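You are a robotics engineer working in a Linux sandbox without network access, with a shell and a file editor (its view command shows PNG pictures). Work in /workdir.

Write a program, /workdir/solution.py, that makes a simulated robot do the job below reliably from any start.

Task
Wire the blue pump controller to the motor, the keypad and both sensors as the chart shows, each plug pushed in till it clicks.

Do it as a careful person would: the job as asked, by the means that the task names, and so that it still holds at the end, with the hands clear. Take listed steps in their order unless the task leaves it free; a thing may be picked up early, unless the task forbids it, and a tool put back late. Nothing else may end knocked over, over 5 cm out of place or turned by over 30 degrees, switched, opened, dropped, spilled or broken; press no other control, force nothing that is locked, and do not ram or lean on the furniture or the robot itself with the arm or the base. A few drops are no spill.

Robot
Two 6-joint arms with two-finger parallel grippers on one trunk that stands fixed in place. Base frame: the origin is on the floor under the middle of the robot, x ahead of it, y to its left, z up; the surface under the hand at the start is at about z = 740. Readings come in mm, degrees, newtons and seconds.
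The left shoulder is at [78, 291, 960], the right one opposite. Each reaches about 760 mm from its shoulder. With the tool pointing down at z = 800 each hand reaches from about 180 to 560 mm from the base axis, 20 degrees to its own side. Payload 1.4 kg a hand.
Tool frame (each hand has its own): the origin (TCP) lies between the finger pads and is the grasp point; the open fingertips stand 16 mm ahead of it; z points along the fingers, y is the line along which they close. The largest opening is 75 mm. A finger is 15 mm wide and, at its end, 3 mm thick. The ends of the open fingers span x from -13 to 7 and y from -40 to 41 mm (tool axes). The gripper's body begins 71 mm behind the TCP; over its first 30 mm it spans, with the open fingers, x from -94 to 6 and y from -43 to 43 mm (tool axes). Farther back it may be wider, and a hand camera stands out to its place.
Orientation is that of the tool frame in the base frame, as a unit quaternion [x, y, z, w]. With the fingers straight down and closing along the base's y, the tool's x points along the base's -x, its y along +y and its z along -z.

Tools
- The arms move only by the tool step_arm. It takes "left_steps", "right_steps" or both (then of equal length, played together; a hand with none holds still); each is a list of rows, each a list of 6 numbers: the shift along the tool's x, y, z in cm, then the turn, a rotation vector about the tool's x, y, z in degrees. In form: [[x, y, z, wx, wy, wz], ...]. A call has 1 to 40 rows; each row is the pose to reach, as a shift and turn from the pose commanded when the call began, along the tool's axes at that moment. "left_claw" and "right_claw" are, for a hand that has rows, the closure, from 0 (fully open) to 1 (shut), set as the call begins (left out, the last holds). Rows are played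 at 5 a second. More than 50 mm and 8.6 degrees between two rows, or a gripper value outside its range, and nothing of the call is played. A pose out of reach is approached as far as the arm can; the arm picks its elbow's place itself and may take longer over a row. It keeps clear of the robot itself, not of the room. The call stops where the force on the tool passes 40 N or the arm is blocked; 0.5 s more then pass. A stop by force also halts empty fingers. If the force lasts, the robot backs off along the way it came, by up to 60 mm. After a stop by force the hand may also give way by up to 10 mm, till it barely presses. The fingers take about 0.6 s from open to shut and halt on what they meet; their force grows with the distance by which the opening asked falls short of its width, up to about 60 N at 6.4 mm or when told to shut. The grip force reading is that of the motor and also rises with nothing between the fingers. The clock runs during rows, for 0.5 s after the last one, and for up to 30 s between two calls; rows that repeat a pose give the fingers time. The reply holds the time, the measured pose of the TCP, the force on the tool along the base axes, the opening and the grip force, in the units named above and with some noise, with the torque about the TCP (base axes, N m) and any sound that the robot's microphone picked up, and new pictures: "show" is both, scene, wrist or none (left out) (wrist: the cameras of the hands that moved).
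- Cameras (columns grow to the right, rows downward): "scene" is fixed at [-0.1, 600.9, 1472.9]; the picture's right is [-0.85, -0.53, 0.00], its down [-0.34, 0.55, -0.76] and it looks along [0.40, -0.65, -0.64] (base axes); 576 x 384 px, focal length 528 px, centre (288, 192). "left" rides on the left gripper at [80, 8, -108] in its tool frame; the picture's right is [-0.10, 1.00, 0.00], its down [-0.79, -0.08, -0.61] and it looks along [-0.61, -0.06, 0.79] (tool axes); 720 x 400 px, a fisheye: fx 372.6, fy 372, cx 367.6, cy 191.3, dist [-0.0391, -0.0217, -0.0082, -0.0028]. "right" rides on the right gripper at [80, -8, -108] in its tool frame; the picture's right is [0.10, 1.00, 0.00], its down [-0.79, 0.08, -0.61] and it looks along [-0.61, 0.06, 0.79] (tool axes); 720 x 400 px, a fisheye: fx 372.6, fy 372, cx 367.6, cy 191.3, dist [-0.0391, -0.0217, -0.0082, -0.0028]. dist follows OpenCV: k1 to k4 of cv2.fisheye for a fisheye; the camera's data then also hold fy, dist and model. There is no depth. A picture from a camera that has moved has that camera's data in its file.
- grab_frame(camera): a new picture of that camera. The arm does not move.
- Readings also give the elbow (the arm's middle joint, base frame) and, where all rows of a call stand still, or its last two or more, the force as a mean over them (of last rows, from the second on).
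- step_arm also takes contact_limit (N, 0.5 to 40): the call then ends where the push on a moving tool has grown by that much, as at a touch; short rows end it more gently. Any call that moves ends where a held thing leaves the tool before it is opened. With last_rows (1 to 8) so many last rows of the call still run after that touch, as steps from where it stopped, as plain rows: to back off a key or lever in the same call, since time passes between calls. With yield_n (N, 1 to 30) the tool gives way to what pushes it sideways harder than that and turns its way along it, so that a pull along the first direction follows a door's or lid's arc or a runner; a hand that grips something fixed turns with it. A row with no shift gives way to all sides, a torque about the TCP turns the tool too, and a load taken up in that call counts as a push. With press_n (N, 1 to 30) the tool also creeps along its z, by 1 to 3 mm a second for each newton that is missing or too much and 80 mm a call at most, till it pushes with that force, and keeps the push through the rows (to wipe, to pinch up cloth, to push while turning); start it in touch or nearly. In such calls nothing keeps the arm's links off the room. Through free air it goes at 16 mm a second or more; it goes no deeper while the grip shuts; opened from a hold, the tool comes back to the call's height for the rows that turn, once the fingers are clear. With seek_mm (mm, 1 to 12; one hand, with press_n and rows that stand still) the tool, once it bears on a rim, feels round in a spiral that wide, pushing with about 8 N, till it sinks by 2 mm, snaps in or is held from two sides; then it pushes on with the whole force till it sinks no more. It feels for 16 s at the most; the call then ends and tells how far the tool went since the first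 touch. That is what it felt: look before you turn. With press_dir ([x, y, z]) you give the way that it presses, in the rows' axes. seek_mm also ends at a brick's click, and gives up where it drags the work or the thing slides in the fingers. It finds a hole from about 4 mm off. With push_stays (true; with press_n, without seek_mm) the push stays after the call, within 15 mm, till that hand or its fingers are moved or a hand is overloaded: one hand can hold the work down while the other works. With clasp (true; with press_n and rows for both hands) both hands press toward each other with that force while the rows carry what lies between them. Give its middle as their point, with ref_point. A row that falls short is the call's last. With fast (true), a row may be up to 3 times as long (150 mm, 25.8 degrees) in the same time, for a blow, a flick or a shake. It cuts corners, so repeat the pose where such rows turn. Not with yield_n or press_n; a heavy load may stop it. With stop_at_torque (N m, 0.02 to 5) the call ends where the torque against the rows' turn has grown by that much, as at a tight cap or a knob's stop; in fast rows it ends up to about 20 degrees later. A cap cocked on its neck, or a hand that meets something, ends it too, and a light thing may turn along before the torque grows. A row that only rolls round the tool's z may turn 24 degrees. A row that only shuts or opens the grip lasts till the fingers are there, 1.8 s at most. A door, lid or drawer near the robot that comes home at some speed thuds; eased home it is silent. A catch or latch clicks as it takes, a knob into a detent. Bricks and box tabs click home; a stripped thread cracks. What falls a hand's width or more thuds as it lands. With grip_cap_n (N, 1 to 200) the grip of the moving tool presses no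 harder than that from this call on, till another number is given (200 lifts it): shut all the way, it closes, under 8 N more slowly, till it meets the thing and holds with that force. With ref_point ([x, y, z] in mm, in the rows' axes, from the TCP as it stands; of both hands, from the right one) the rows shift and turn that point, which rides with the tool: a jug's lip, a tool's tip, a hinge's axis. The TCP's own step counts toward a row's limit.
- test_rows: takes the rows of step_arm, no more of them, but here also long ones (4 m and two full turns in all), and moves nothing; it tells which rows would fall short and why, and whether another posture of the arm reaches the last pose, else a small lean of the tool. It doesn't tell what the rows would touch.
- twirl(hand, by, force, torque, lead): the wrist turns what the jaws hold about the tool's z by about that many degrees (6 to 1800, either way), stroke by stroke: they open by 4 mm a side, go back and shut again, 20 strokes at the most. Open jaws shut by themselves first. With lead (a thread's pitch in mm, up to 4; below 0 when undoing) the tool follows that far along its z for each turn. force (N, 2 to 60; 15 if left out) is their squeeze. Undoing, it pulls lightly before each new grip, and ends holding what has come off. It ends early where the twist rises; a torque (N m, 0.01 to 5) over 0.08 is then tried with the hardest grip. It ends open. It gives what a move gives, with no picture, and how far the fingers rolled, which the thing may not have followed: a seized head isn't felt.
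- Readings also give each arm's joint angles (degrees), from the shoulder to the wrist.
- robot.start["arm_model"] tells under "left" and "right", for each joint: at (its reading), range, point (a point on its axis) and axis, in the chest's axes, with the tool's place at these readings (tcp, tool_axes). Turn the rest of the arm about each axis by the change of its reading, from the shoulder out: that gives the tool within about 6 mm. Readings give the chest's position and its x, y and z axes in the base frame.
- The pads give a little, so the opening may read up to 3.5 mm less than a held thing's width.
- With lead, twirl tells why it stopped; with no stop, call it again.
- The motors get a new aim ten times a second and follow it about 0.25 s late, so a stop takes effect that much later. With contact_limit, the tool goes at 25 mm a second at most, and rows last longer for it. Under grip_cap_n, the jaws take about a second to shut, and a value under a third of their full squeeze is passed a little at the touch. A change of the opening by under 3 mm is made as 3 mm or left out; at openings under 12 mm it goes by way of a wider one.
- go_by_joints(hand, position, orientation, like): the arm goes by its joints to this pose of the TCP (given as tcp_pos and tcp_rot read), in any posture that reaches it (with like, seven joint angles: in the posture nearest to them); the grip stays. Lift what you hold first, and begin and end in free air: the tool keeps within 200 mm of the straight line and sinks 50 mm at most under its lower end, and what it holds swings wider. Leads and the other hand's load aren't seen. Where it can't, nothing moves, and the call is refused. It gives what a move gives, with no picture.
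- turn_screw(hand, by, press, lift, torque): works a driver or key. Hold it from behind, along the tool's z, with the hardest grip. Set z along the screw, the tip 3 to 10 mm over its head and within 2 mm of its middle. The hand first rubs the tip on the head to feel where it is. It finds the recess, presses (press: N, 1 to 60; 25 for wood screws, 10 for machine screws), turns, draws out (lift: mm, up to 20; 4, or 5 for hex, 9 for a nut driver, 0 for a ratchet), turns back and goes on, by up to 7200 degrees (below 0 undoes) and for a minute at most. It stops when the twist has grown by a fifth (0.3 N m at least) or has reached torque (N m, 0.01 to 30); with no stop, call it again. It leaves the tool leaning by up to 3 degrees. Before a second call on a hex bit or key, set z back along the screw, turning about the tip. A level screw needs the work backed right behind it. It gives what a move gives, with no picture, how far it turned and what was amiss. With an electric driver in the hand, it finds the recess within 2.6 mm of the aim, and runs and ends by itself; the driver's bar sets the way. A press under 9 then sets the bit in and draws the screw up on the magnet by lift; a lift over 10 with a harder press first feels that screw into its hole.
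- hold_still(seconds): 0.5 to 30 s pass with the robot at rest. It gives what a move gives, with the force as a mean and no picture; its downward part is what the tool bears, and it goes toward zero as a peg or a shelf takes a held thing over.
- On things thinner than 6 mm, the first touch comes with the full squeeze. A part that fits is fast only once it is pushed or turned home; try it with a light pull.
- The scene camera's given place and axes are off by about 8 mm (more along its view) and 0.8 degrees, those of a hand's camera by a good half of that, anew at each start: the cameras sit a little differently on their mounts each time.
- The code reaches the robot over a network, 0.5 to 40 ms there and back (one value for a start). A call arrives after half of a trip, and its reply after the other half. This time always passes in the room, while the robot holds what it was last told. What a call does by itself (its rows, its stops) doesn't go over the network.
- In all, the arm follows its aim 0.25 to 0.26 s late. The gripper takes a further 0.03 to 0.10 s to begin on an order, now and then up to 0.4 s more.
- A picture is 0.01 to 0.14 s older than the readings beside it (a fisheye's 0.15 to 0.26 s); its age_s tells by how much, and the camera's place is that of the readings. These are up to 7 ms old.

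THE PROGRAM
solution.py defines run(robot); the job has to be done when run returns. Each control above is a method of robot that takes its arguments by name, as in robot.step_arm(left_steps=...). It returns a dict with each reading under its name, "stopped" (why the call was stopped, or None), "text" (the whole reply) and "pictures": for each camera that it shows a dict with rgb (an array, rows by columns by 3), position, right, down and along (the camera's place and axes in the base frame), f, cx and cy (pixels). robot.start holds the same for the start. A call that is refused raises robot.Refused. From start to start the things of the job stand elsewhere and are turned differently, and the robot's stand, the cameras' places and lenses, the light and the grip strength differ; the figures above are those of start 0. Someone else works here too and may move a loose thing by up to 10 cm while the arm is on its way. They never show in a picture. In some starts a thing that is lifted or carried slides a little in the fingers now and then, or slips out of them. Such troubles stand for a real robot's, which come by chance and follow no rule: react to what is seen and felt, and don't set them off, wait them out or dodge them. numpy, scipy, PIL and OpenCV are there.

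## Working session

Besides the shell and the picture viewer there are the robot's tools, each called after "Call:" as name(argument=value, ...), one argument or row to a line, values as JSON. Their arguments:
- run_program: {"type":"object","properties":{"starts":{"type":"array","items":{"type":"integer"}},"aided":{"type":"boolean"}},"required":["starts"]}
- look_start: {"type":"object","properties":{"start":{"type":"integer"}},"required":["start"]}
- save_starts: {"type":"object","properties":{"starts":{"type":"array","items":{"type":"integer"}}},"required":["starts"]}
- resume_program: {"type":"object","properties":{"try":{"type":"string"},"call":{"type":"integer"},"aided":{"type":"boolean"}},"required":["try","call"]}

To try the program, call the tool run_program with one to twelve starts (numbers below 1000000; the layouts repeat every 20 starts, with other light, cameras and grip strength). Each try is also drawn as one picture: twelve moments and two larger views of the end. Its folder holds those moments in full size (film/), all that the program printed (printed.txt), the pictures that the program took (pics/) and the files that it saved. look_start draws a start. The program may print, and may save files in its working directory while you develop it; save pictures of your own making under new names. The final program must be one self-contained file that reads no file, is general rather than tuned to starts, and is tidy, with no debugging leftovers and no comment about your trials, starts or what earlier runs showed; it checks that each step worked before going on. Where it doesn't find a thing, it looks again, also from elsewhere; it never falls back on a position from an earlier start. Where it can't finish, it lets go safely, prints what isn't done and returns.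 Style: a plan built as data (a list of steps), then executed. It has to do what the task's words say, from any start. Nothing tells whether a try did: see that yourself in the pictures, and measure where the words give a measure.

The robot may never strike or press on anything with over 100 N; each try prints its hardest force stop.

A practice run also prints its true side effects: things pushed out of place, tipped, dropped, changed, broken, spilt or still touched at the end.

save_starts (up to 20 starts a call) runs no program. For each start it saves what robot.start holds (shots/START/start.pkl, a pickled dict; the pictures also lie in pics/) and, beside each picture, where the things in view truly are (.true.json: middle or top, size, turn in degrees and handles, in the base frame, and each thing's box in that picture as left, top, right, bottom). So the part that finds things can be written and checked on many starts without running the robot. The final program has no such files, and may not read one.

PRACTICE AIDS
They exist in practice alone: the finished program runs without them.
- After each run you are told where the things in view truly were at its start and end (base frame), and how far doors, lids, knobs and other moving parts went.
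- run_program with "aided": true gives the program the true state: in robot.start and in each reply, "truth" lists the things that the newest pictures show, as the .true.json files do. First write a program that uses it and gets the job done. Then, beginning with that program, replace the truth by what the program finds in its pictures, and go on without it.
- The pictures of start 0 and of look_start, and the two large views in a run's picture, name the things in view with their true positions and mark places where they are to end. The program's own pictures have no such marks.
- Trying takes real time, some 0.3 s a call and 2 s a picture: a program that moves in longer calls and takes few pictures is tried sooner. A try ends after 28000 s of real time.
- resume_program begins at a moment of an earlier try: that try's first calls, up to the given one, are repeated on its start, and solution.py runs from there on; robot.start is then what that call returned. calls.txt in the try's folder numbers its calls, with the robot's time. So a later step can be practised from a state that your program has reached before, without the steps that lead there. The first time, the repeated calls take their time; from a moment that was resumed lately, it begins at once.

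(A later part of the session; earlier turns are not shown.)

```bash
cd /workdir; ls; wc -l src/*; cat build.sh; cat src/a_geom.py
```

```text
build.sh
dev.py
lib0.py
mont.py
pics
runs
shots
solution.py
src
start0
t1.py
t10.py
t11.py
t12.py
t13.py
t14.py
t15.py
t16.py
t17.py
t18.py
t19.py
t2.py
t3.py
t4.py
t5.py
t6.py
t7.py
t8.py
t9.py
tmp
vis0.py
  208 src/a_geom.py
  261 src/b_things.py
  164 src/c_arm.py
  159 src/d_survey.py
  137 src/e_job.py
   39 src/z_dev.py
  968 total
#!/bin/bash
# build.sh [final | log.pkl ncalls]
cd /workdir
if [ "$1" = final ]; then cat src/[a-y]_*.py > solution.py
else cat src/[a-z]_*.py > solution.py
 if [ -n "$1" ]; then sed -i "s|^_REPLAY = None|_REPLAY = ('/workdir/runs/$1/log.pkl', $2)|" solution.py; fi
fi
python3 -c "import ast;ast.parse(open('solution.py').read())"
"""Wires the pump controller to the motor, the keypad and both sensors.

The hand cameras find the sockets and, on the way, calibrate the arms against them. Each plug is
found on the mat, taken from behind with a leaning hand, measured in the grip, lined up with its
socket and pushed in till it clicks.

Lengths are in mm, angles in degrees, forces in N. Poses are 4 x 4 matrices.
"""
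from dataclasses import dataclass
from functools import cached_property
from itertools import product

import cv2
import numpy as np
from scipy.ndimage import gaussian_filter1d
from scipy.spatial.transform import Rotation


# ---------------------------------------------------------------- geometry

def pose(position=(0, 0, 0), rotation=None):
    T = np.eye(4)
    T[:3, 3] = position
    if rotation is not None:
        T[:3, :3] = rotation
    return T


def inverse(T):
    return pose(-T[:3, :3].T @ T[:3, 3], T[:3, :3].T)


def apply(T, points):
    return np.asarray(points, float) @ T[:3, :3].T + T[:3, 3]


def turn(x=0.0, y=0.0, z=0.0):
    return pose(rotation=cv2.Rodrigues(np.radians([x, y, z]))[0])


def shift(x=0.0, y=0.0, z=0.0):
    return pose((x, y, z))


def from_vector(v):
    """The pose for a shift and a rotation vector."""
    return shift(*v[:3]) @ turn(*v[3:])


def to_vector(T):
    return np.r_[T[:3, 3], Rotation.from_matrix(T[:3, :3]).as_rotvec(degrees=True)]


def heading(T):
    """The direction of a pose's x axis, seen from above."""
    return float(np.degrees(np.arctan2(T[1, 0], T[0, 0])))


def wrap(angle):
    return (angle + 180) % 360 - 180


def unit(v):
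    return v / (np.linalg.norm(v, axis=-1, keepdims=True) + 1e-12)


def solve(residuals, x, mean, information, scale):
    """One robust Gauss-Newton step under a Gaussian prior. Gives the state and its information."""
    r = residuals(x)
    J = np.array([(residuals(x + 1e-3 * e) - r) / 1e-3 for e in np.eye(len(x))]).T
    w = 1 / (1 + (r / scale) ** 2)
    H = information + J.T @ (J * w[:, None])
    return x - np.linalg.solve(H, J.T @ (w * r) + information @ (x - mean)), H


# ---------------------------------------------------------------- pictures

@dataclass
class Outline:
    """Points on a thing's visible lines, in its own frame. Where width is 0 the line is an edge
    whose colour mix rises toward `across`; else it is a bar of that width, bright in the mix."""
    points: np.ndarray
    along: np.ndarray
    across: np.ndarray
    mix: np.ndarray
    width: np.ndarray

    @staticmethod
    def of(lines):
        """From lines given as (start, end, across, mix, width, number of points)."""
        rows = []
        for a, b, across, mix, width, count in lines:
            way = np.subtract(b, a, dtype=float)
            points = a + np.outer((np.arange(count) + 0.5) / count, way)
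            rows.append(np.hstack([points, np.tile([*unit(way), *across, *mix, width], (count, 1))]))
        rows = np.vstack(rows)
        return Outline(rows[:, :3], rows[:, 3:6], rows[:, 6:9], rows[:, 9:12], rows[:, 12])

    def part(self, chosen):
        return Outline(*(column[chosen] for column in vars(self).values()))


@dataclass
class Match:
    """Where an outline's points were found in a picture."""
    points: np.ndarray
    pixels: np.ndarray
    normals: np.ndarray
    share: float

    def errors(self, picture, T):
        return ((picture.project(apply(T, self.points)) - self.pixels) * self.normals).sum(1)


class Picture:
    """A picture of a hand's fisheye camera. Poses passed in are in the camera's frame."""

    def __init__(self, data):
        self.rgb = np.asarray(data["rgb"], np.float32)
        self.focal = np.array([data["f"], data["fy"]])
        self.centre = np.array([data["cx"], data["cy"]])
        self.dist = np.asarray(data["dist"])
        axes = np.array([data["right"], data["down"], data["along"]]).T
        self.read_pose = pose(data["position"], Rotation.from_matrix(axes).as_matrix())

    @cached_property
    def masks(self):
        return colour_masks(self.rgb)

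    @cached_property
    def smooth(self):
        return cv2.GaussianBlur(self.rgb, (0, 0), 1.0)

    def radius(self, angle):
        k, a = self.dist, angle * angle
        return angle * (1 + a * (k[0] + a * (k[1] + a * (k[2] + a * k[3]))))

    def project(self, points):
        r = np.hypot(points[..., 0], points[..., 1]) + 1e-9
        angle = np.minimum(np.arctan2(r, points[..., 2]), 1.3)
        return points[..., :2] * (self.radius(angle) / r)[..., None] * self.focal + self.centre

    def contains(self, pixels, margin=4):
        size = np.array(self.rgb.shape[1::-1])
        return (((pixels > margin) & (pixels < size - margin)).all(-1)
                & (np.linalg.norm(pixels - self.centre, axis=-1) < 345))

    def sample(self, pixels, image=None, method=cv2.INTER_LINEAR):
        flat = np.ascontiguousarray(pixels, np.float32).reshape(len(pixels), -1, 2)
        image = self.rgb if image is None else image
        values = cv2.remap(image, flat, None, method, borderMode=cv2.BORDER_REPLICATE)
        return values.reshape(pixels.shape[:-1] + image.shape[2:])

    def draw(self, outline, T):
        """An outline's pixels, its normals there and the half widths of its bars."""
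        points, R = apply(T, outline.points), T[:3, :3]
        pixels = self.project(points)
        tangent = self.project(points + 0.1 * outline.along @ R.T) - pixels
        normals = unit(tangent[:, ::-1] * [-1, 1])
        scale = ((self.project(points + 0.1 * outline.across @ R.T) - pixels) * normals).sum(1) * 10
        return pixels, normals * np.sign(scale)[:, None], outline.width * abs(scale) / 2

    def search(self, outline, T, span):
        """The shift in pixels, up to span, at which the outline fits best."""
        pixels, normals, half = self.draw(outline, T)
        steps = np.arange(-span, span + 1.0)
        shifts = np.stack(np.meshgrid(steps, steps), -1).reshape(-1, 2)

        def value(offset):
            at = (pixels + normals * offset[:, None])[:, None] + shifts
            return (self.sample(at, self.smooth) * outline.mix[:, None]).sum(-1)

        above, below = value(half + 2), value(-half - 2)
        response = np.where(half[:, None] > 0, value(half * 0) - np.maximum(above, below), above - below)
        score = np.tanh(response[self.contains(pixels)] / 40).sum(0)
        return shifts[np.argmax(score - 0.02 * np.linalg.norm(shifts, axis=1))]

    def match(self, outline, T, reach, offset=(0, 0), colour=None):
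        """Finds the outline's lines within reach pixels of where the pose puts them.
        With a colour, edges count for little where that colour goes on outside them."""
        pixels, normals, half = self.draw(outline, T)
        pixels = pixels + offset
        step, pad = 0.25, np.ceil(min(half.max(), 12) + 4)
        line = np.arange(-reach - pad, reach + pad + 0.01, step)
        profile = self.sample(pixels[:, None] + normals[:, None] * line[:, None], method=cv2.INTER_CUBIC)
        slope = gaussian_filter1d((profile * outline.mix[:, None]).sum(-1), 3.2, order=1) / step
        places = np.arange(-reach, reach + 0.01, step)
        rows = np.arange(len(pixels))

        def slope_at(at):
            index = np.stack(np.broadcast_arrays((at - line[0]) / step, rows[:, None]), -1)
            return self.sample(index, slope.astype(np.float32))

        flank = np.where(half > 0, np.maximum(half, 1.2), 0)[:, None]
        rise, fall = slope_at(places - flank), -slope_at(places + flank)
        score = np.where(flank > 0, np.sqrt(rise.clip(0) * fall.clip(0)), rise)
        peaks = np.zeros_like(score)
        peaks[:, 1:-1] = score[:, 1:-1] * (score[:, 1:-1] >= np.maximum(score[:, :-2], score[:, 2:]))
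        if colour:
            outside = pixels[:, None] + normals[:, None] * (places - 2.5)[:, None]
            peaks *= 1 - 0.85 * self.sample(outside, self.masks[colour])
        best = peaks.argmax(1)
        found = (peaks.max(1) > 5) & self.contains(pixels) & ((half == 0) | (half > 0.8))
        best = best.clip(1, len(places) - 2)
        a, b, c = (score[rows, best + i] for i in (-1, 0, 1))
        at = places[best] + step * 0.5 * (a - c) / np.minimum(a - 2 * b + c, -1e-6)
        return Match(outline.points[found], (pixels + normals * at[:, None])[found], normals[found],
                     float((found & (abs(at) < 1)).mean()))
```

```bash
cd /workdir; cat src/b_things.py
```

```text
# ---------------------------------------------------------------- the equipment

TABLE = 740.0
SOCKET_HEIGHT = 45.0
PLUG_LENGTH = 32.0              # of a plug's body, without nose and sleeve
SLEEVE_LENGTH = 10.0
CORNER = 2.0                    # radius of a plug's edges


@dataclass(frozen=True)
class Lead:
    width: float
    height: float
    nose: float
    keyed: bool
    plug_mix: tuple
    frame_mix: tuple


LEADS = {
    "red": Lead(22, 16, 12, True, (1, -0.8, -0.2), (1, -0.5, -0.3)),
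    "yellow": Lead(16, 14, 12, True, (1, 0, -1), (0.6, 0.5, -0.6)),
    "blue": Lead(14, 14, 9, False, (-0.3, -0.9, 1.2), (-0.5, -0.2, 1)),
    "white": Lead(14, 14, 9, False, (0.6, -0.2, 0.4), (0.33, 0.33, 0.33)),
}


@dataclass(frozen=True)
class Device:
    sockets: dict               # colour of a socket's frame: its place to the left of the middle
    frame: tuple                # half width and half height of the frames
    foot: float                 # half length of the straight part of the lower front edge


DEVICES = {
    "controller": Device({"yellow": 72, "red": 24, "white": -24, "blue": -72}, (16.5, 13.5), 92),
    "motor": Device({"red": 0}, (16.1, 13.1), 20),
    "keypad": Device({"yellow": 0}, (16.4, 13.3), 26),
    "pressure sensor": Device({"blue": 0}, (15.8, 12.8), 18),
    "flow sensor": Device({"white": 0}, (15.8, 12.8), 18),
}
FRAME_BAR = 3.0
CONTROLLER_TOP = 31.6           # above the sockets
FOOT = 43.5                     # how far below the sockets the rounded lower edges are seen
MAT_MIX = (-0.3, 1.1, 0)
FINGER_HULL = ((7, -1.5, 18), (7, 5, 18), (-6, -1.5, 18), (7, 28, -38), (-30, 36, -45), (-45, -1.5, -25), (7, -1.5, -50))
PALM = (6, 0, -45)


def device_outline(name, occupied=()):
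    """A device's front; x points into it, and the origin is level with its sockets."""
    device = DEVICES[name]
    (w, h), foot = device.frame, device.foot
    lines = [((0, -foot, -FOOT), (0, foot, -FOOT), (0, 0, -1), MAT_MIX, 0, int(foot / 2.5))]
    if name == "controller":
        lines.append(((0, -foot, CONTROLLER_TOP), (0, foot, CONTROLLER_TOP), (0, 0, 1), (0, 0.5, 0.5), 0, 30))
    for colour, y in device.sockets.items():
        mix = LEADS[colour].frame_mix
        for s in () if colour in occupied else (-1, 1):
            lines.append(((0, y - w + 2.5, s * h), (0, y + w - 2.5, s * h), (0, 0, 1), mix, FRAME_BAR, 12))
            lines.append(((0, y + s * w, 2.5 - h), (0, y + s * w, h - 2.5), (0, 1, 0), mix, FRAME_BAR, 10))
    return Outline.of(lines)


def finger_outline(opening):
    """The ends of both fingers as the hand's camera sees them, in the tool's frame."""
    lines = []
    for s in (-1, 1):
        for a, b, across, count in (((6.15, 0.7, 16), (6.15, 2.5, 16), (0, 0, 1), 5),
                                    ((6.15, 3.2, 14), (6.15, 7.05, -8), (0, s, 0), 14),
                                    ((5.15, 0, 15.5), (-4, 0, 15.7), (0, -s, 0), 7),
                                    ((-6, 0, 14), (-15, 0, 4), (0, -s, 0), 7)):
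            a, b = ((x, s * (opening / 2 + y), z) for x, y, z in (a, b))
            lines.append((a, b, across, MAT_MIX, 0, count))
    return Outline.of(lines)


def plug_corners(colour, inset=0.0):
    lead = LEADS[colour]
    half = np.array([PLUG_LENGTH, lead.width, lead.height]) / 2 - inset
    return np.array([(x, y, z) for x in (-1, 1) for y in (-1, 1) for z in (-1, 1)]) * half


def plug_outline(colour, T):
    """The rim of a plug's body as the camera sees it at the pose T; x points to the nose."""
    eye = inverse(T)[:3, 3]
    corners = plug_corners(colour, CORNER)
    edges = np.array([(i, i + bit) for i in range(8) for bit in (1, 2, 4) if not i & bit])
    a, b = corners[edges.T]
    out = unit(np.cross(a - eye, b - eye))
    out *= np.sign((out * a).sum(1))[:, None]
    on_rim = ((corners - a[:, None]) * out[:, None]).sum(2).max(1) < 1e-6
    counts = np.linalg.norm(np.cross(b - a, unit(a - eye)), axis=1).astype(int).clip(2)
    return Outline.of([(a[i] + CORNER * out[i], b[i] + CORNER * out[i], -out[i], LEADS[colour].plug_mix, 0, counts[i])
                       for i in np.flatnonzero(on_rim)])


def colourfulness(rgb):
    """How much of each lead's colour the pixels hold."""
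    r, g, b = np.moveaxis(rgb, -1, 0)
    low, high = rgb.min(-1), rgb.max(-1)
    return {"red": r - np.maximum(g, b), "yellow": np.minimum(r, g) - b,
            "blue": b - np.maximum(r, 0.8 * g), "white": 1.5 * low - 0.5 * high}


def colour_masks(rgb):
    """The pixels that show each lead's colour, the black of the sleeves and the green mat."""
    rgb = cv2.GaussianBlur(rgb, (0, 0), 0.8)
    r, g, b = np.moveaxis(rgb, -1, 0)
    green = (g > 1.15 * r) & (g > 1.05 * b) & (g > 40)
    mat_r, mat_g, _ = np.median(rgb[green], axis=0) if green.any() else (80, 120, 90)
    low, high = rgb.min(-1), rgb.max(-1)
    pale = 1 - 0.45 * (1 - mat_r / mat_g)
    masks = {"red": (r > 1.5 * g) & (r > 1.45 * b) & (r > 0.4 * mat_g),
             "yellow": (np.minimum(r, g) > 1.4 * b) & (g > 0.66 * r) & (r > 0.9 * g) & (r > 0.7 * mat_g),
             "blue": (b > 1.28 * g) & (b > 1.5 * r) & (b > 0.45 * mat_g),
             "white": (r > pale * g) & (low > 0.76 * high) & (low > 0.7 * mat_g),
             "black": (high < 0.62 * mat_g) & (g < 1.2 * r + 4),
             "mat": (r < pale * g) & (b < 1.05 * g) & (g > 0.4 * mat_g)}
    return {name: mask.astype(np.float32) for name, mask in masks.items()}


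def find_frames(picture, camera):
    """The coloured frames of the sockets in a picture, as (colour, place)."""
    ty, tz = np.meshgrid(np.arange(-24.0, 25), np.arange(-19.0, 20))
    templates = [np.clip(2 - abs(np.maximum(abs(ty) - 16.3, abs(tz - slope * ty) - 13.3)), 0, 1).astype(np.float32)
                 for slope in (-0.1, 0, 0.1)]
    y, z = np.meshgrid(camera[1, 3] - np.arange(-330.0, 330), TABLE + SOCKET_HEIGHT - np.arange(-55.0, 55))
    hits = []
    for x in camera[0, 3] + np.geomspace(130, 400, 26):
        wall = np.stack([np.full_like(y, x), y, z], -1)
        front = picture.sample(picture.project(apply(inverse(camera), wall)))
        for colour, amount in colourfulness(front).items():
            for template in templates:
                likeness = cv2.matchTemplate(amount, template, cv2.TM_CCOEFF_NORMED)
                plain = template - template.mean()
                likeness[cv2.matchTemplate(amount, plain / (plain ** 2).sum(), cv2.TM_CCORR) < 20] = 0
                peaks = (likeness > 0.68) & (likeness == cv2.dilate(likeness, np.ones((15, 15))))
                hits += [(likeness[i, j], colour, wall[i + 19, j + 24]) for i, j in zip(*np.nonzero(peaks))]
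    frames = []
    for _, colour, place in sorted(hits, key=lambda hit: -hit[0]):
        way = unit(place - camera[:3, 3])
        if all(np.linalg.norm(way - unit(other - camera[:3, 3])) > 0.05 for _, other in frames):
            frames.append((colour, place))
    return frames


def fit_plug(picture, colour, parent, guess, spread, span):
    """Fits a plug's body to a picture. `parent` is the pose, seen from the camera, of the frame that
    the guess is given in; `spread` tells how far the guess may be off, in the plug's axes.
    Gives the plug's pose in that frame and the share of its rim that was found there."""
    def seen(x):
        return parent @ guess @ from_vector(x)

    x, information = np.zeros(6), np.diag(1 / np.square(spread, dtype=float))
    offset = picture.search(plug_outline(colour, seen(x)), seen(x), span)
    for turn_number, reach in enumerate((5, 4, 3, 2, 2)):
        first = turn_number == 0
        match = picture.match(plug_outline(colour, seen(x)), seen(x), reach, offset * first, colour)
        if len(match.points) < 8:
            return guess, 0.0
        for scale in (100 if first else 4, 2):
            x, _ = solve(lambda v: match.errors(picture, seen(v)) / 0.7, x, np.zeros(6), information, scale)
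    return guess @ from_vector(x), picture.match(plug_outline(colour, seen(x)), seen(x), 2, colour=colour).share


def body_likeness(picture, colour, T):
    """How well a plug's colour fills its rim, and ends there, at the pose T seen from the camera."""
    rim, inward, _ = picture.draw(plug_outline(colour, T), T)
    margin = 1.5 * max(1, picture.focal[0] / np.linalg.norm(T[:3, 3]))
    inside, outside = (picture.sample(rim + inward * margin * s, picture.masks[colour]).mean() for s in (1, -1))
    return float(inside - outside)


def tail_likeness(picture, colour, T):
    """How well a black sleeve and a cord bear out which end of a plug at T is its rear."""
    behind = np.r_[np.linspace(4, 8, 5), np.linspace(3, 11, 5) + SLEEVE_LENGTH] + PLUG_LENGTH / 2
    pixels = picture.project(apply(T, np.outer(behind, (-1, 0, 0))))
    around = pixels[5:, None] + [(-1, 0), (1, 0), (0, -1), (0, 1)]
    return float(picture.sample(pixels[:5], picture.masks["black"]).mean()
                 + picture.sample(around, picture.masks[colour]).max(1).mean()) / 2


@dataclass
class Plug:
    """A plug that lies on the mat."""
    colour: str
    pose: np.ndarray
    score: float

    @property
    def place(self):
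        return self.pose[:3, 3]

    @property
    def on_edge(self):
        return abs(self.pose[2, 2]) < 0.7


def lying_pose(colour, place, yaw, on_edge):
    lead = LEADS[colour]
    z = TABLE + (lead.width if on_edge else lead.height) / 2
    return shift(place[0], place[1], z) @ turn(z=yaw) @ turn(x=90 * on_edge)


def turned_round(T):
    return shift(*T[:3, 3]) @ turn(z=180) @ shift(*-T[:3, 3]) @ T


def plug_seeds(picture, camera, colour, front):
    """Places on the mat, short of x = front, where a picture shows a patch of a plug's colour and size."""
    lead, cell, (eye_x, eye_y, eye_z) = LEADS[colour], 1.5, camera[:3, 3]
    sight = min(2.2 * (eye_z - TABLE) + 80, 420)
    x, y = np.meshgrid(np.arange(min(eye_x - sight, front - 10), front, cell), np.arange(eye_y - sight, eye_y + sight, cell))
    mat = np.stack([x, y, np.full_like(x, TABLE + lead.height / 2)], -1)
    pixels = picture.project(apply(inverse(camera), mat))
    plan = (picture.sample(pixels, picture.masks[colour]) > 0.5) & picture.contains(pixels) & (np.hypot(x - eye_x, y - eye_y) < sight)
    bodies = cv2.morphologyEx(plan.astype(np.uint8), cv2.MORPH_OPEN, cv2.getStructuringElement(cv2.MORPH_ELLIPSE, (7, 7)))
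    count, labels, stats, _ = cv2.connectedComponentsWithStats(bodies)
    seeds = []
    for label in range(1, count):
        area = stats[label, cv2.CC_STAT_AREA] * cell ** 2
        if 220 < area < 5000:
            patch = mat[labels == label]
            middle = patch.mean(0)
            seeds.append(middle)
            if area > 1.7 * PLUG_LENGTH * lead.width:
                axes = np.linalg.svd(patch - middle, full_matrices=False)[2]
                seeds += [patch[(patch - middle) @ axis * s > 0].mean(0) for axis in axes[:2] for s in (-1, 1)]
    return seeds


def find_plugs(picture, camera, colour, front):
    """The plugs of one colour that a picture shows on the mat, the surest first."""
    view, plugs = inverse(camera), []

    def merit(T):
        corners = picture.project(apply(view @ T, plug_corners(colour, 2.5)))
        return picture.sample(corners, picture.masks[colour]).mean() + tail_likeness(picture, colour, view @ T)

    for seed in plug_seeds(picture, camera, colour, front):
        yaw = max(range(0, 360, 10), key=lambda angle: merit(lying_pose(colour, seed, angle, False)))
        for on_edge in {False, LEADS[colour].keyed}:
            T, share = fit_plug(picture, colour, view, lying_pose(colour, seed, yaw, on_edge),
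                                (6, 1.5, 6, 2, 10, 3) if on_edge else (6, 6, 1.5, 2, 3, 10), 3)
            tail, T = max(((tail_likeness(picture, colour, view @ U), U) for U in (T, turned_round(T))),
                          key=lambda pair: pair[0])
            body = body_likeness(picture, colour, view @ T)
            if share > 0.5 and body > 0.55 and tail > 0.3:
                plugs.append(Plug(colour, T, share + body + 0.5 * tail - 0.1 * on_edge))
    return distinct(plugs)


def distinct(plugs):
    kept = []
    for plug in sorted(plugs, key=lambda p: -p.score):
        if all(np.linalg.norm(plug.place - other.place) > 13 for other in kept):
            kept.append(plug)
    return kept
```

```bash
cd /workdir; cat src/c_arm.py src/d_survey.py
```

```text
# ---------------------------------------------------------------- the arms

JOINTS = [0, 1, 3, 4, 5, 6]                                 # the readings that are real joints
FRICTION = np.array([0.18, 0.72, 0.55, 0.38, 0.36, 0.27])   # how far each joint trails its command
STIFFNESS = np.array([80, 80, 80, 10, 10, 10])              # N m for a radian
MAX_LAG = FRICTION + (0.5, 0.7, 0.7, 1.5, 1.5, 1.0)         # bounds the push of a move that meets something
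PLAY = 0.13                                                 # of the first joint, to either side
MIN_ELBOW = 22.0
FULL_OPENING = 75.0


class Trouble(Exception):
    """A step didn't work."""


def hand_pose(x, y, z, yaw, lean):
    """A tool that points down, leans forward and faces the way yaw."""
    return shift(x, y, z) @ turn(z=yaw) @ turn(y=180 - lean)


def between(start, end, step, angle):
    """Poses along a straight move that begins and ends gently."""
    way = to_vector(inverse(start) @ end)
    count = int(np.pi / 2 * max(np.linalg.norm(way[:3]) / step, np.linalg.norm(way[3:]) / angle)) + 1
    return [start @ from_vector(way * (1 - np.cos(np.pi * (i + 1) / count)) / 2) for i in range(count)]


class Arm:
    """One arm. Poses passed in and out are true ones: the readings corrected by `error`."""

    def __init__(self, robot, side):
        self.robot, self.side, self.sign = robot, side, 1 if side == "left" else -1
        model, chest = robot.start["arm_model"][side], np.round(robot.start["chest position"])
        self.model_joints = np.array(model["at"])[JOINTS]
        self.limits = np.array(model["range"])[JOINTS]
        self.points = np.array(model["point"])[JOINTS] + chest
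        self.axes = unit(np.array(model["axis"])[JOINTS])
        self.model_tool = pose(model["tcp"] + chest, Rotation.from_matrix(np.array(model["tool_axes"]).T).as_matrix())
        self.error = np.zeros(6)        # true joint angles less read ones
        self.play = 0.0
        self.joints = self.model_joints
        self.read(robot.start)
        self.command = self.joints
        self.mount = inverse(self.forward(self.joints)) @ Picture(robot.start["pictures"][side]).read_pose

    def chain(self, joints):
        T, points, axes = np.eye(4), [], []
        for point, axis, angle in zip(self.points, self.axes, joints - self.model_joints):
            points.append(apply(T, point))
            axes.append(T[:3, :3] @ axis)
            link = turn(*(axis * angle))
            link[:3, 3] = point - link[:3, :3] @ point
            T = T @ link
        return T @ self.model_tool, np.array(points), np.array(axes)

    def forward(self, joints):
        return self.chain(joints)[0]

    def jacobian(self, joints):
        """The tool's shift and turn, in the base's axes, for a degree of each joint."""
        T, points, axes = self.chain(joints)
        return np.vstack([np.radians(np.cross(axes, T[:3, 3] - points)).T, axes.T])

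    def joints_for(self, T, near):
        """The joint angles that put the tool at T, or None where it is out of reach."""
        joints = np.array(near, float)
        for _ in range(30):
            now = self.forward(joints)
            miss = np.r_[T[:3, 3] - now[:3, 3], to_vector(T @ inverse(now))[3:]]
            if abs(miss).max() < 1e-3:
                read = joints - self.error
                free = ((read > self.limits[:, 0] + 3) & (read < self.limits[:, 1] - 3)).all()
                return joints if free and read[2] > MIN_ELBOW else None
            change = np.linalg.solve(self.jacobian(joints), miss)
            joints += change * min(1, 15 / abs(change).max())
        return None

    def reaches(self, *poses):
        return all(self.joints_for(T, self.model_joints) is not None for T in poses)

    @property
    def true_joints(self):
        return self.joints + self.error + (self.play, 0, 0, 0, 0, 0)

    @property
    def tool(self):
        return self.forward(self.true_joints)

    @property
    def camera(self):
        return self.tool @ self.mount

    def read(self, reply):
        """Takes in a reply. The tool's place is read finer than the joints, so it refines them."""
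        joints = np.array(reply[f"{self.side}_joint angles"])[JOINTS]
        J, miss = self.jacobian(joints)[:3], reply[f"{self.side}_tcp_pos"] - self.forward(joints)[:3, 3]
        joints += J.T @ np.linalg.solve(J @ J.T + 8 * np.eye(3), miss)
        self.play = float(np.clip(self.play - (joints[0] - self.joints[0]), -PLAY, PLAY))
        self.joints, self.reply = joints, reply
        self.opening = reply[f"{self.side}_opening"]
        self.force = np.array(reply.get(f"{self.side}_mean force", reply[f"{self.side}_force"]))

    def send(self, commands, opening=None, look=False, **options):
        """Plays joint commands as rows. With look it gives a picture from the last."""
        if opening is not None:
            options[f"{self.side}_claw"] = float(np.clip(1 - opening / FULL_OPENING, 0, 1))
        path = [self.command]
        for joints in commands + commands[-1:] * 2 * look:
            way = to_vector(inverse(self.forward(path[-1])) @ self.forward(joints))
            count = int(max(np.linalg.norm(way[:3]) / 45, np.linalg.norm(way[3:]) / 7.5)) + 1
            path += list(np.linspace(path[-1], joints, count + 1)[1:])
        for first in range(1, len(path), 40):
            part, origin = path[first:first + 40], inverse(self.forward(self.command))
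            options[f"{self.side}_steps"] = [(to_vector(origin @ self.forward(joints)) / (10, 10, 10, 1, 1, 1)).tolist()
                                             for joints in part]
            self.read(self.robot.step_arm(show="wrist" if look and first + 40 >= len(path) else "none", **options))
            self.command = part[-1]
            if self.reply["stopped"] or "out of reach" in self.reply["text"]:
                self.command = self.joints
                raise Trouble(f"the {self.side} arm stopped short: {self.reply['stopped'] or 'out of reach'}")
        return Picture(self.reply["pictures"][self.side]) if look else None

    def commands_along(self, poses):
        """Joint commands that lead through the poses, each ahead by what friction holds back."""
        commands, joints, play = [], self.true_joints, self.play
        lag = np.clip(self.command - self.joints, -MAX_LAG, MAX_LAG)
        for T in poses:
            previous, joints = joints, self.joints_for(T, joints)
            if joints is None:
                raise Trouble(f"the {self.side} arm doesn't reach {T[:3, 3].round()}")
            change = joints - previous
            lag = np.clip(lag + 8 * change, np.minimum(lag, -FRICTION), np.maximum(lag, FRICTION))
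            play = float(np.clip(play - 8 * change[0], -PLAY, PLAY))
            commands.append(joints - self.error - (play, 0, 0, 0, 0, 0) + lag)
        return commands

    def move(self, *waypoints, opening=None, step=30, look=False):
        """Goes through the waypoints in straight lines, by at most `step` a row."""
        poses = [self.tool]
        for T in waypoints:
            poses += between(poses[-1], T, step, step / 6)
        return self.send(self.commands_along(poses[1:]), opening, look)

    def windup(self, joints, point, force):
        """By how much the soft joints' commands must lead for a point of the tool to push with a force."""
        T, points, axes = self.chain(joints)
        torques = np.cross(axes, apply(T, point) - points) @ force / 1000
        return np.degrees(torques / STIFFNESS)

    def miss(self, T):
        return to_vector(inverse(T) @ self.tool)

    def settle(self, T, tolerance):
        """Corrects the tool's place until the readings put it at T."""
        for _ in range(5):
            miss = self.miss(T)
            if np.linalg.norm(miss[:3]) < tolerance and np.linalg.norm(miss[3:]) < tolerance:
                return
            self.move(T, step=6)

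    def hold(self, rows=1, opening=None, look=False):
        return self.send([self.command] * rows, opening, look)


# ---------------------------------------------------------------- where things truly are

JOINT_SPREAD = 2.0              # of the joints' errors that stay
SLACK_SPREAD = 0.12             # of those that change as the arm moves
MOUNT_SPREAD = (3, 3, 5.5, 0.3, 0.3, 0.3)


def hidden(picture, arm, pixels, held=None):
    """Which pixels the hand, or the plug in it, may cover."""
    shapes = [[(x, s * (arm.opening / 2 + y), z) for x, y, z in FINGER_HULL] for s in (-1, 1)]
    if held is not None:
        shapes.append(held)
    mask = np.zeros(picture.rgb.shape[:2], np.uint8)
    for shape in shapes:
        rim = picture.project(apply(inverse(arm.mount), shape)).astype(np.int32)
        cv2.fillConvexPoly(mask, cv2.convexHull(rim), 1)
    mask[int(picture.project(apply(inverse(arm.mount), PALM))[1]):] = 1
    return picture.sample(pixels, mask, cv2.INTER_NEAREST) > 0


class Survey:
    """A Kalman filter over the devices' places, the arms' joint errors and the cameras' mounts."""

    def __init__(self, arms):
        self.parts, spreads = {}, []
        for key, spread in ([(name, (300, 300, 0.5)) for name in DEVICES]
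                            + [((arm.side, part), spread) for arm in arms for part, spread in
                               (("joints", [JOINT_SPREAD] * 6), ("slack", [SLACK_SPREAD] * 6), ("mount", MOUNT_SPREAD))]):
            self.parts[key] = slice(len(spreads), len(spreads) + len(spread))
            spreads += spread
        self.state = np.zeros(len(spreads))
        self.covariance = np.diag(np.square(spreads, dtype=float))
        yaws = [self.parts[name].start + 2 for name in DEVICES]
        self.covariance[np.ix_(yaws, yaws)] += 4.0 ** 2
        self.arms = arms
        self.given_mounts = {arm.side: arm.mount for arm in arms}
        self.last_joints = {arm.side: arm.joints for arm in arms}
        self.found, self.occupied = set(), set()

    def device(self, name, state=None):
        x, y, yaw = (self.state if state is None else state)[self.parts[name]]
        return shift(x, y, TABLE + SOCKET_HEIGHT) @ turn(z=yaw)

    def socket(self, name, colour):
        """A socket's mouth; x points into it."""
        return self.device(name) @ shift(y=DEVICES[name].sockets[colour])

    def mount(self, arm, state):
        return self.given_mounts[arm.side] @ from_vector(state[self.parts[arm.side, "mount"]])

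    def joint_error(self, arm, state):
        return state[self.parts[arm.side, "joints"]] + state[self.parts[arm.side, "slack"]]

    def view(self, arm, state):
        """The base as the arm's camera sees it."""
        joints = arm.true_joints - arm.error + self.joint_error(arm, state)
        return inverse(arm.forward(joints) @ self.mount(arm, state))

    def adopt(self, state, information=None):
        self.state = state
        if information is not None:
            self.covariance = np.linalg.inv(information)
        for arm in self.arms:
            arm.error, arm.mount = self.joint_error(arm, state), self.mount(arm, state)

    def age(self, arm):
        """Forgets the slack by as much as the arm has moved since its last picture."""
        kept = np.ones(len(self.state))
        kept[self.parts[arm.side, "slack"]] = 0.95 * np.exp(-abs(arm.joints - self.last_joints[arm.side]).max() / 15)
        self.covariance = self.covariance * np.outer(kept, kept) + np.diag((1 - kept ** 2) * SLACK_SPREAD ** 2)
        self.last_joints[arm.side] = arm.joints
        self.adopt(self.state * kept)

    def fit_mount(self, arm, picture):
        """Finds the camera's place on the hand from its view of the fingers. Gives whether it did."""
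        outline, part = finger_outline(arm.opening), self.parts[arm.side, "mount"]
        prior, fits = np.diag(1 / np.square(MOUNT_SPREAD)), []

        def tool(v):
            return inverse(self.given_mounts[arm.side] @ from_vector(v))

        for depth in (-10, -5, 0, 5, 10):
            v = np.array([0, 0, depth, 0, 0, 0.0])
            offset = picture.search(outline, tool(v), 30)
            for scales, reach in (((100, 3), 4), ((3, 3), 4), ((3, 3), 3), ((3, 3), 3)):
                match, offset = picture.match(outline, tool(v), reach, offset), (0, 0)
                for scale in scales if len(match.points) > 10 else ():
                    v, information = solve(lambda u: match.errors(picture, tool(u)) / 0.6, v, 0 * v, prior, scale)
            if match.share > 0.6:
                fits.append((match.share, v, information))
        if fits:
            _, self.state[part], information = max(fits, key=lambda fit: fit[0])
            self.covariance[part, part] = np.linalg.inv(information)
            self.adopt(self.state)
        return bool(fits)

    def discover(self, arm, picture):
        """Picks out devices by their sockets: the controller has four in a row, each other one has one."""
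        frames = find_frames(picture, arm.camera)
        eye, sockets = arm.camera[:3, 3], DEVICES["controller"].sockets

        def row(seed_colour, seed):
            level = [(colour, place, eye + (place - eye) * (seed[0] - eye[0]) / (place[0] - eye[0]))
                     for colour, place in frames]
            return [("controller", colour, place) for colour, place, at in level
                    if np.linalg.norm(at - seed - (0, sockets[colour] - sockets[seed_colour], 0)) < 14]

        sightings = max((row(*frame) for frame in frames), key=len, default=[])
        if len(sightings) < 3:
            return
        middle = np.mean([place[1] - sockets[colour] for _, colour, place in sightings])
        for name, device in DEVICES.items():
            sightings += [(name, colour, place) for colour, place in frames if name != "controller"
                          and colour in device.sockets and abs(place[1] - middle) > 125][:1]
        pixels = picture.project(apply(inverse(arm.camera), [place for _, _, place in sightings]))
        for name, colour, place in sightings:
            if name not in self.found:
                self.state[self.parts[name]][:2] = place[0], place[1] - DEVICES[name].sockets[colour]
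                self.found.add(name)

        def errors(state):
            places = [apply(self.device(name, state), (0, DEVICES[name].sockets[colour], 0)) for name, colour, _ in sightings]
            return (picture.project(apply(self.view(arm, state), places)) - pixels).ravel() / 2

        state, prior = self.state, np.linalg.inv(self.covariance)
        for scale in (100, 100, 10, 3):
            state, information = solve(errors, state, self.state, prior, scale)
        self.adopt(state, information)

    def refine(self, arm, picture, held=None):
        """Fits the fronts of the known devices to a picture. Gives, for each, the share that was seen."""
        self.age(arm)
        outlines, offsets = {}, {}
        for name in sorted(self.found):
            outline = device_outline(name, [colour for owner, colour in self.occupied if owner == name])
            T = self.view(arm, self.state) @ self.device(name)
            pixels = picture.draw(outline, T)[0]
            visible = picture.contains(pixels) & ~hidden(picture, arm, pixels, held)
            if visible.sum() > 15 and unit(inverse(T)[:3, 3])[0] < -0.45:
                outlines[name] = outline.part(visible)
                offsets[name] = picture.search(outlines[name], T, 9)
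        state, prior, matches = self.state, np.linalg.inv(self.covariance), {}

        def errors(state):
            view = self.view(arm, state)
            return np.concatenate([match.errors(picture, view @ self.device(name, state)) for name, match in matches.items()])

        for reach, scales in ((4, (5, 2)), (3, (1.5,)), (2, (1,))):
            view = self.view(arm, state)
            matches = {name: picture.match(outline, view @ self.device(name, state), reach, offsets.pop(name, (0, 0)))
                       for name, outline in outlines.items()}
            if sum(len(match.points) for match in matches.values()) < 15:
                return {}
            for scale in scales:
                state, information = solve(errors, state, self.state, prior, scale)
        self.adopt(state, information)
        return {name: match.share for name, match in matches.items()}
```

```bash
cd /workdir; cat src/e_job.py src/z_dev.py dev.py
```

```text
# ---------------------------------------------------------------- the work

LEAN = 35.0                     # of the hand, while it holds a plug level
GRIP_HEIGHT = 18.0              # of the tool over the mat, as it takes a plug
GRIP_BACK = 8.0                 # of the tool behind the middle of the plug's body
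TRAVEL = TABLE + 130


def level(T):
    return shift(*T[:3, 3]) @ turn(z=heading(T))


class Job:
    def __init__(self, robot):
        self.robot = robot
        self.arms = {side: Arm(robot, side) for side in ("left", "right")}
        self.survey = Survey(list(self.arms.values()))

    @property
    def front(self):
        return self.survey.device("controller")[0, 3]

    def park(self, arm):
        arm.move(hand_pose(290, arm.sign * 380, 960, 0, 10), opening=FULL_OPENING)

    def calibrate(self, arm):
        assert self.survey.fit_mount(arm, Picture(self.robot.start["pictures"][arm.side]))
        for y in (120, 220):
            picture = arm.move(hand_pose(390, arm.sign * y, 890, 0, 33), look=True)
            self.survey.discover(arm, picture)
            print(self.survey.refine(arm, picture))
        middle = self.survey.device("controller")[1, 3]
        for back, y, z, yaw, lean in ((90, 250, 835, 0, 35), (80, 130, 850, -45, 25), (90, 40, 830, 0, 38), (100, 20, 850, 30, 25)):
            T = hand_pose(self.front - back, middle + arm.sign * y, z, arm.sign * yaw, lean)
            if arm.reaches(T):
                picture = arm.move(T, look=True)
                if len(self.survey.found) < len(DEVICES):
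                    self.survey.discover(arm, picture)
                print(self.survey.refine(arm, picture))

    def find(self, arm, colour):
        plugs = []
        for x, y in ((420, 130), (300, 130), (400, 0), (280, 0), (400, 280), (280, 280)):
            picture = arm.move(hand_pose(x, arm.sign * y, 920, 0, 8), look=True)
            self.survey.refine(arm, picture)
            plugs = distinct(plugs + find_plugs(picture, arm.camera, colour, self.front))
            if len(plugs) == 2:
                break
        print([(p.place, heading(p.pose), p.score) for p in plugs])
        return plugs

    def grasp_pose(self, plug):
        return shift(z=TABLE + GRIP_HEIGHT - plug.place[2]) @ level(plug.pose) @ hand_pose(-GRIP_BACK, 0, 0, 0, LEAN)

    def pick(self, arm, plug):
        colour, lead = plug.colour, LEADS[plug.colour]
        for back, up in ((25, 45), (6, 16)):
            grasp = self.grasp_pose(plug)
            hover = shift(*(level(plug.pose)[:3, :3] @ (-back, 0, up))) @ grasp
            picture = arm.move(hover, opening=lead.width + 24, look=True)
            self.survey.refine(arm, picture)
            T, share = fit_plug(picture, colour, inverse(arm.camera), plug.pose, (6, 6, 2, 2, 2, 8), 20)
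            print("hover", share, to_vector(inverse(plug.pose) @ T), T[:3, 3], heading(T), arm.miss(hover))
            plug = Plug(colour, T, share)
        grasp = self.grasp_pose(plug)
        arm.move(shift(z=3) @ grasp, step=8)
        print("miss", arm.miss(shift(z=3) @ grasp))
        arm.move(grasp, step=6)
        print("miss", arm.miss(grasp))
        arm.settle(grasp, 0.8)
        print("miss", arm.miss(grasp))
        arm.hold(look=True)
        arm.hold(4, opening=0, look=True)
        print("shut", arm.opening, arm.reply[f"{arm.side}_finger_force"], arm.miss(grasp))
        grip = inverse(arm.tool) @ plug.pose
        picture = arm.move(shift(z=60) @ grasp, step=15, look=True)
        fitted, share = fit_plug(picture, colour, inverse(arm.mount), grip, (2.5, 2, 2.5, 1, 4, 3), 10)
        print("grip", share, to_vector(inverse(grip) @ fitted), arm.opening)
        return fitted

    def insert(self, arm, colour, device, grip):
        lead = LEADS[colour]

        def target(gap):
            return self.survey.socket(device, colour) @ shift(x=-PLUG_LENGTH / 2 - lead.nose - gap) @ inverse(grip)

        for gap, up in ((60, 35), (30, 12), (12, 0)):
            picture = arm.move(shift(z=up) @ target(gap), look=True, step=30 if gap > 50 else 10)
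            held = apply(grip, plug_corners(colour, -4))
            before = arm.tool
            print(self.survey.refine(arm, picture, held), arm.tool[:3, 3] - before[:3, 3])
            fitted, share = fit_plug(picture, colour, inverse(arm.mount), grip, (2, 1, 2, 1, 3, 2), 6)
            print("grip", share, to_vector(inverse(grip) @ fitted), arm.opening)
            grip = fitted
        for gap in (6, 3):
            arm.move(target(gap), step=4)
            print("miss", to_vector(inverse(target(0) @ grip) @ arm.tool @ grip))
        self.experiment(arm, target, grip, colour)

    def experiment(self, arm, target, grip, colour):
        tip = apply(grip, (PLUG_LENGTH / 2 + LEADS[colour].nose, 0, 0))
        way = (target(0) @ grip)[:3, 0]

        def report(label):
            print(label, to_vector(inverse(target(0) @ grip) @ arm.tool @ grip), arm.force, arm.reply[f"{arm.side}_moment"], arm.command - arm.joints, arm.opening)
            print("   ", [line for line in arm.reply["text"].split("\n") if not line.startswith(("left_", "right_", "chest", "t:"))], sorted(k for k in arm.reply if not k.startswith(("left_", "right_"))))

        for gap in (0, -3, -6):
            arm.move(target(gap), step=3)
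            report(gap)
        base, last = arm.command, 0
        for force in (1, 2, 4, 7, 10, 14, 18, 22, 26, 30):
            depth = (inverse(target(0) @ grip) @ arm.tool @ grip)[0, 3]
            base = arm.joints_for(target(-depth - 1), arm.true_joints) - arm.error
            arm.send([base + arm.windup(arm.true_joints, tip, way * f) for f in np.linspace(last, force, 4)[1:]] + [base + arm.windup(arm.true_joints, tip, way * force)] * 2, look=force in (2, 10, 30))
            last = force
            report(f"F{force}")
        for force in (0, -2, -4, 0):
            arm.send([base + arm.windup(arm.true_joints, tip, way * f) for f in np.linspace(last, force, 8)[1:]], look=True)
            last = force
            report(f"F{force}")
        arm.hold(4, opening=LEADS[colour].width + 16, look=True)
        report("open")
        arm.move(shift(-20, 0, 50) @ arm.tool, look=True)


def run(robot):
    job = Job(robot)
    left, right = job.arms.values()
    job.park(right)
    job.calibrate(left)
    plugs = job.find(left, "yellow")
    plug = max(plugs, key=lambda p: p.place[0])
    grip = job.pick(left, plug)
    job.insert(left, "yellow", "keypad", grip)


# ---- development only
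import pickle as _pickle, os as _os, traceback as _tb
np.set_printoptions(precision=2, suppress=True, linewidth=200)
_REPLAY = None


class _Logged:
    def __init__(self, robot):
        self._robot, self.Refused = robot, robot.Refused
        self._old = _pickle.load(open(_REPLAY[0], "rb"))[:_REPLAY[1] + 1] if _REPLAY else [("start", {}, robot.start)]
        self.log = [self._old[0]]
        self.start = self._old[0][2]

    def __getattr__(self, name):
        def call(**k):
            n = len(self.log)
            reply = self._old[n][2] if n < len(self._old) else getattr(self._robot, name)(**k)
            self.log.append((name, k, reply))
            return reply
        return call


_run = run


def run(robot):
    global print
    logged = _Logged(robot)
    import builtins
    out = open("out.txt", "w")
    def print(*a):
        builtins.print(f"[{len(logged.log) - 1}]", *a, file=out, flush=True)
    try:
        _run(logged)
    except Exception:
        print(_tb.format_exc())
    _pickle.dump(logged.log, open("log.pkl", "wb"))
import pickle,json,time,sys,glob
exec(''.join(open('/workdir/src/'+f).read() for f in ('a_geom.py','b_things.py','c_arm.py','d_survey.py')))
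np.set_printoptions(precision=2,suppress=True,linewidth=190)
from mont import mont
class Fake:
    def __init__(s,start): s.start=start
def bgr(p): return np.ascontiguousarray(p.rgb[...,::-1].astype(np.uint8))
def dots(im,px,col=(255,0,255),k=1,o=(0,0)):
    for a in (np.asarray(px).reshape(-1,2)-o+.5)*k-.5: cv2.circle(im,tuple(np.round(a).astype(int)),1 if k>1.5 else 0,col,-1)
def crop(p,box,k): return cv2.resize(bgr(p)[box[1]:box[3],box[0]:box[2]],None,fx=k,fy=k,interpolation=cv2.INTER_CUBIC)
def ray(p,uv):
    m=(np.asarray(uv,float)-p.centre)/p.focal; d=np.linalg.norm(m,axis=-1)+1e-9
    t=np.linspace(0,1.3,600); t=np.interp(d,p.radius(t),t)
    return np.concatenate([m*(np.sin(t)/d)[...,None],np.cos(t)[...,None]],-1)
def rebuild(run,upto=None,disc=3):
    """Runs the estimator over a log; yields (i, arm, picture, survey, reply)."""
    L=pickle.load(open(f'/workdir/runs/{run}/log.pkl','rb')); f=Fake(L[0][2])
    arms={h:Arm(f,h) for h in('left','right')}; S=Survey(list(arms.values())); n={'left':0,'right':0}
    for h,a in arms.items(): S.fit_mount(a,Picture(f.start['pictures'][h]))
    for i,(name,k,r) in enumerate(L[1:upto],1):
        if 'left_tcp_pos' not in r: continue
        h='left' if 'left_steps' in k else 'right'; a=arms[h]; a.read(r); p=None
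        if h in r['pictures']:
            p=Picture(r['pictures'][h]); n[h]+=1
            if n[h]<=disc and len(S.found)<5: S.discover(a,p)
            S.refine(a,p)
        yield i,a,p,S,r
```

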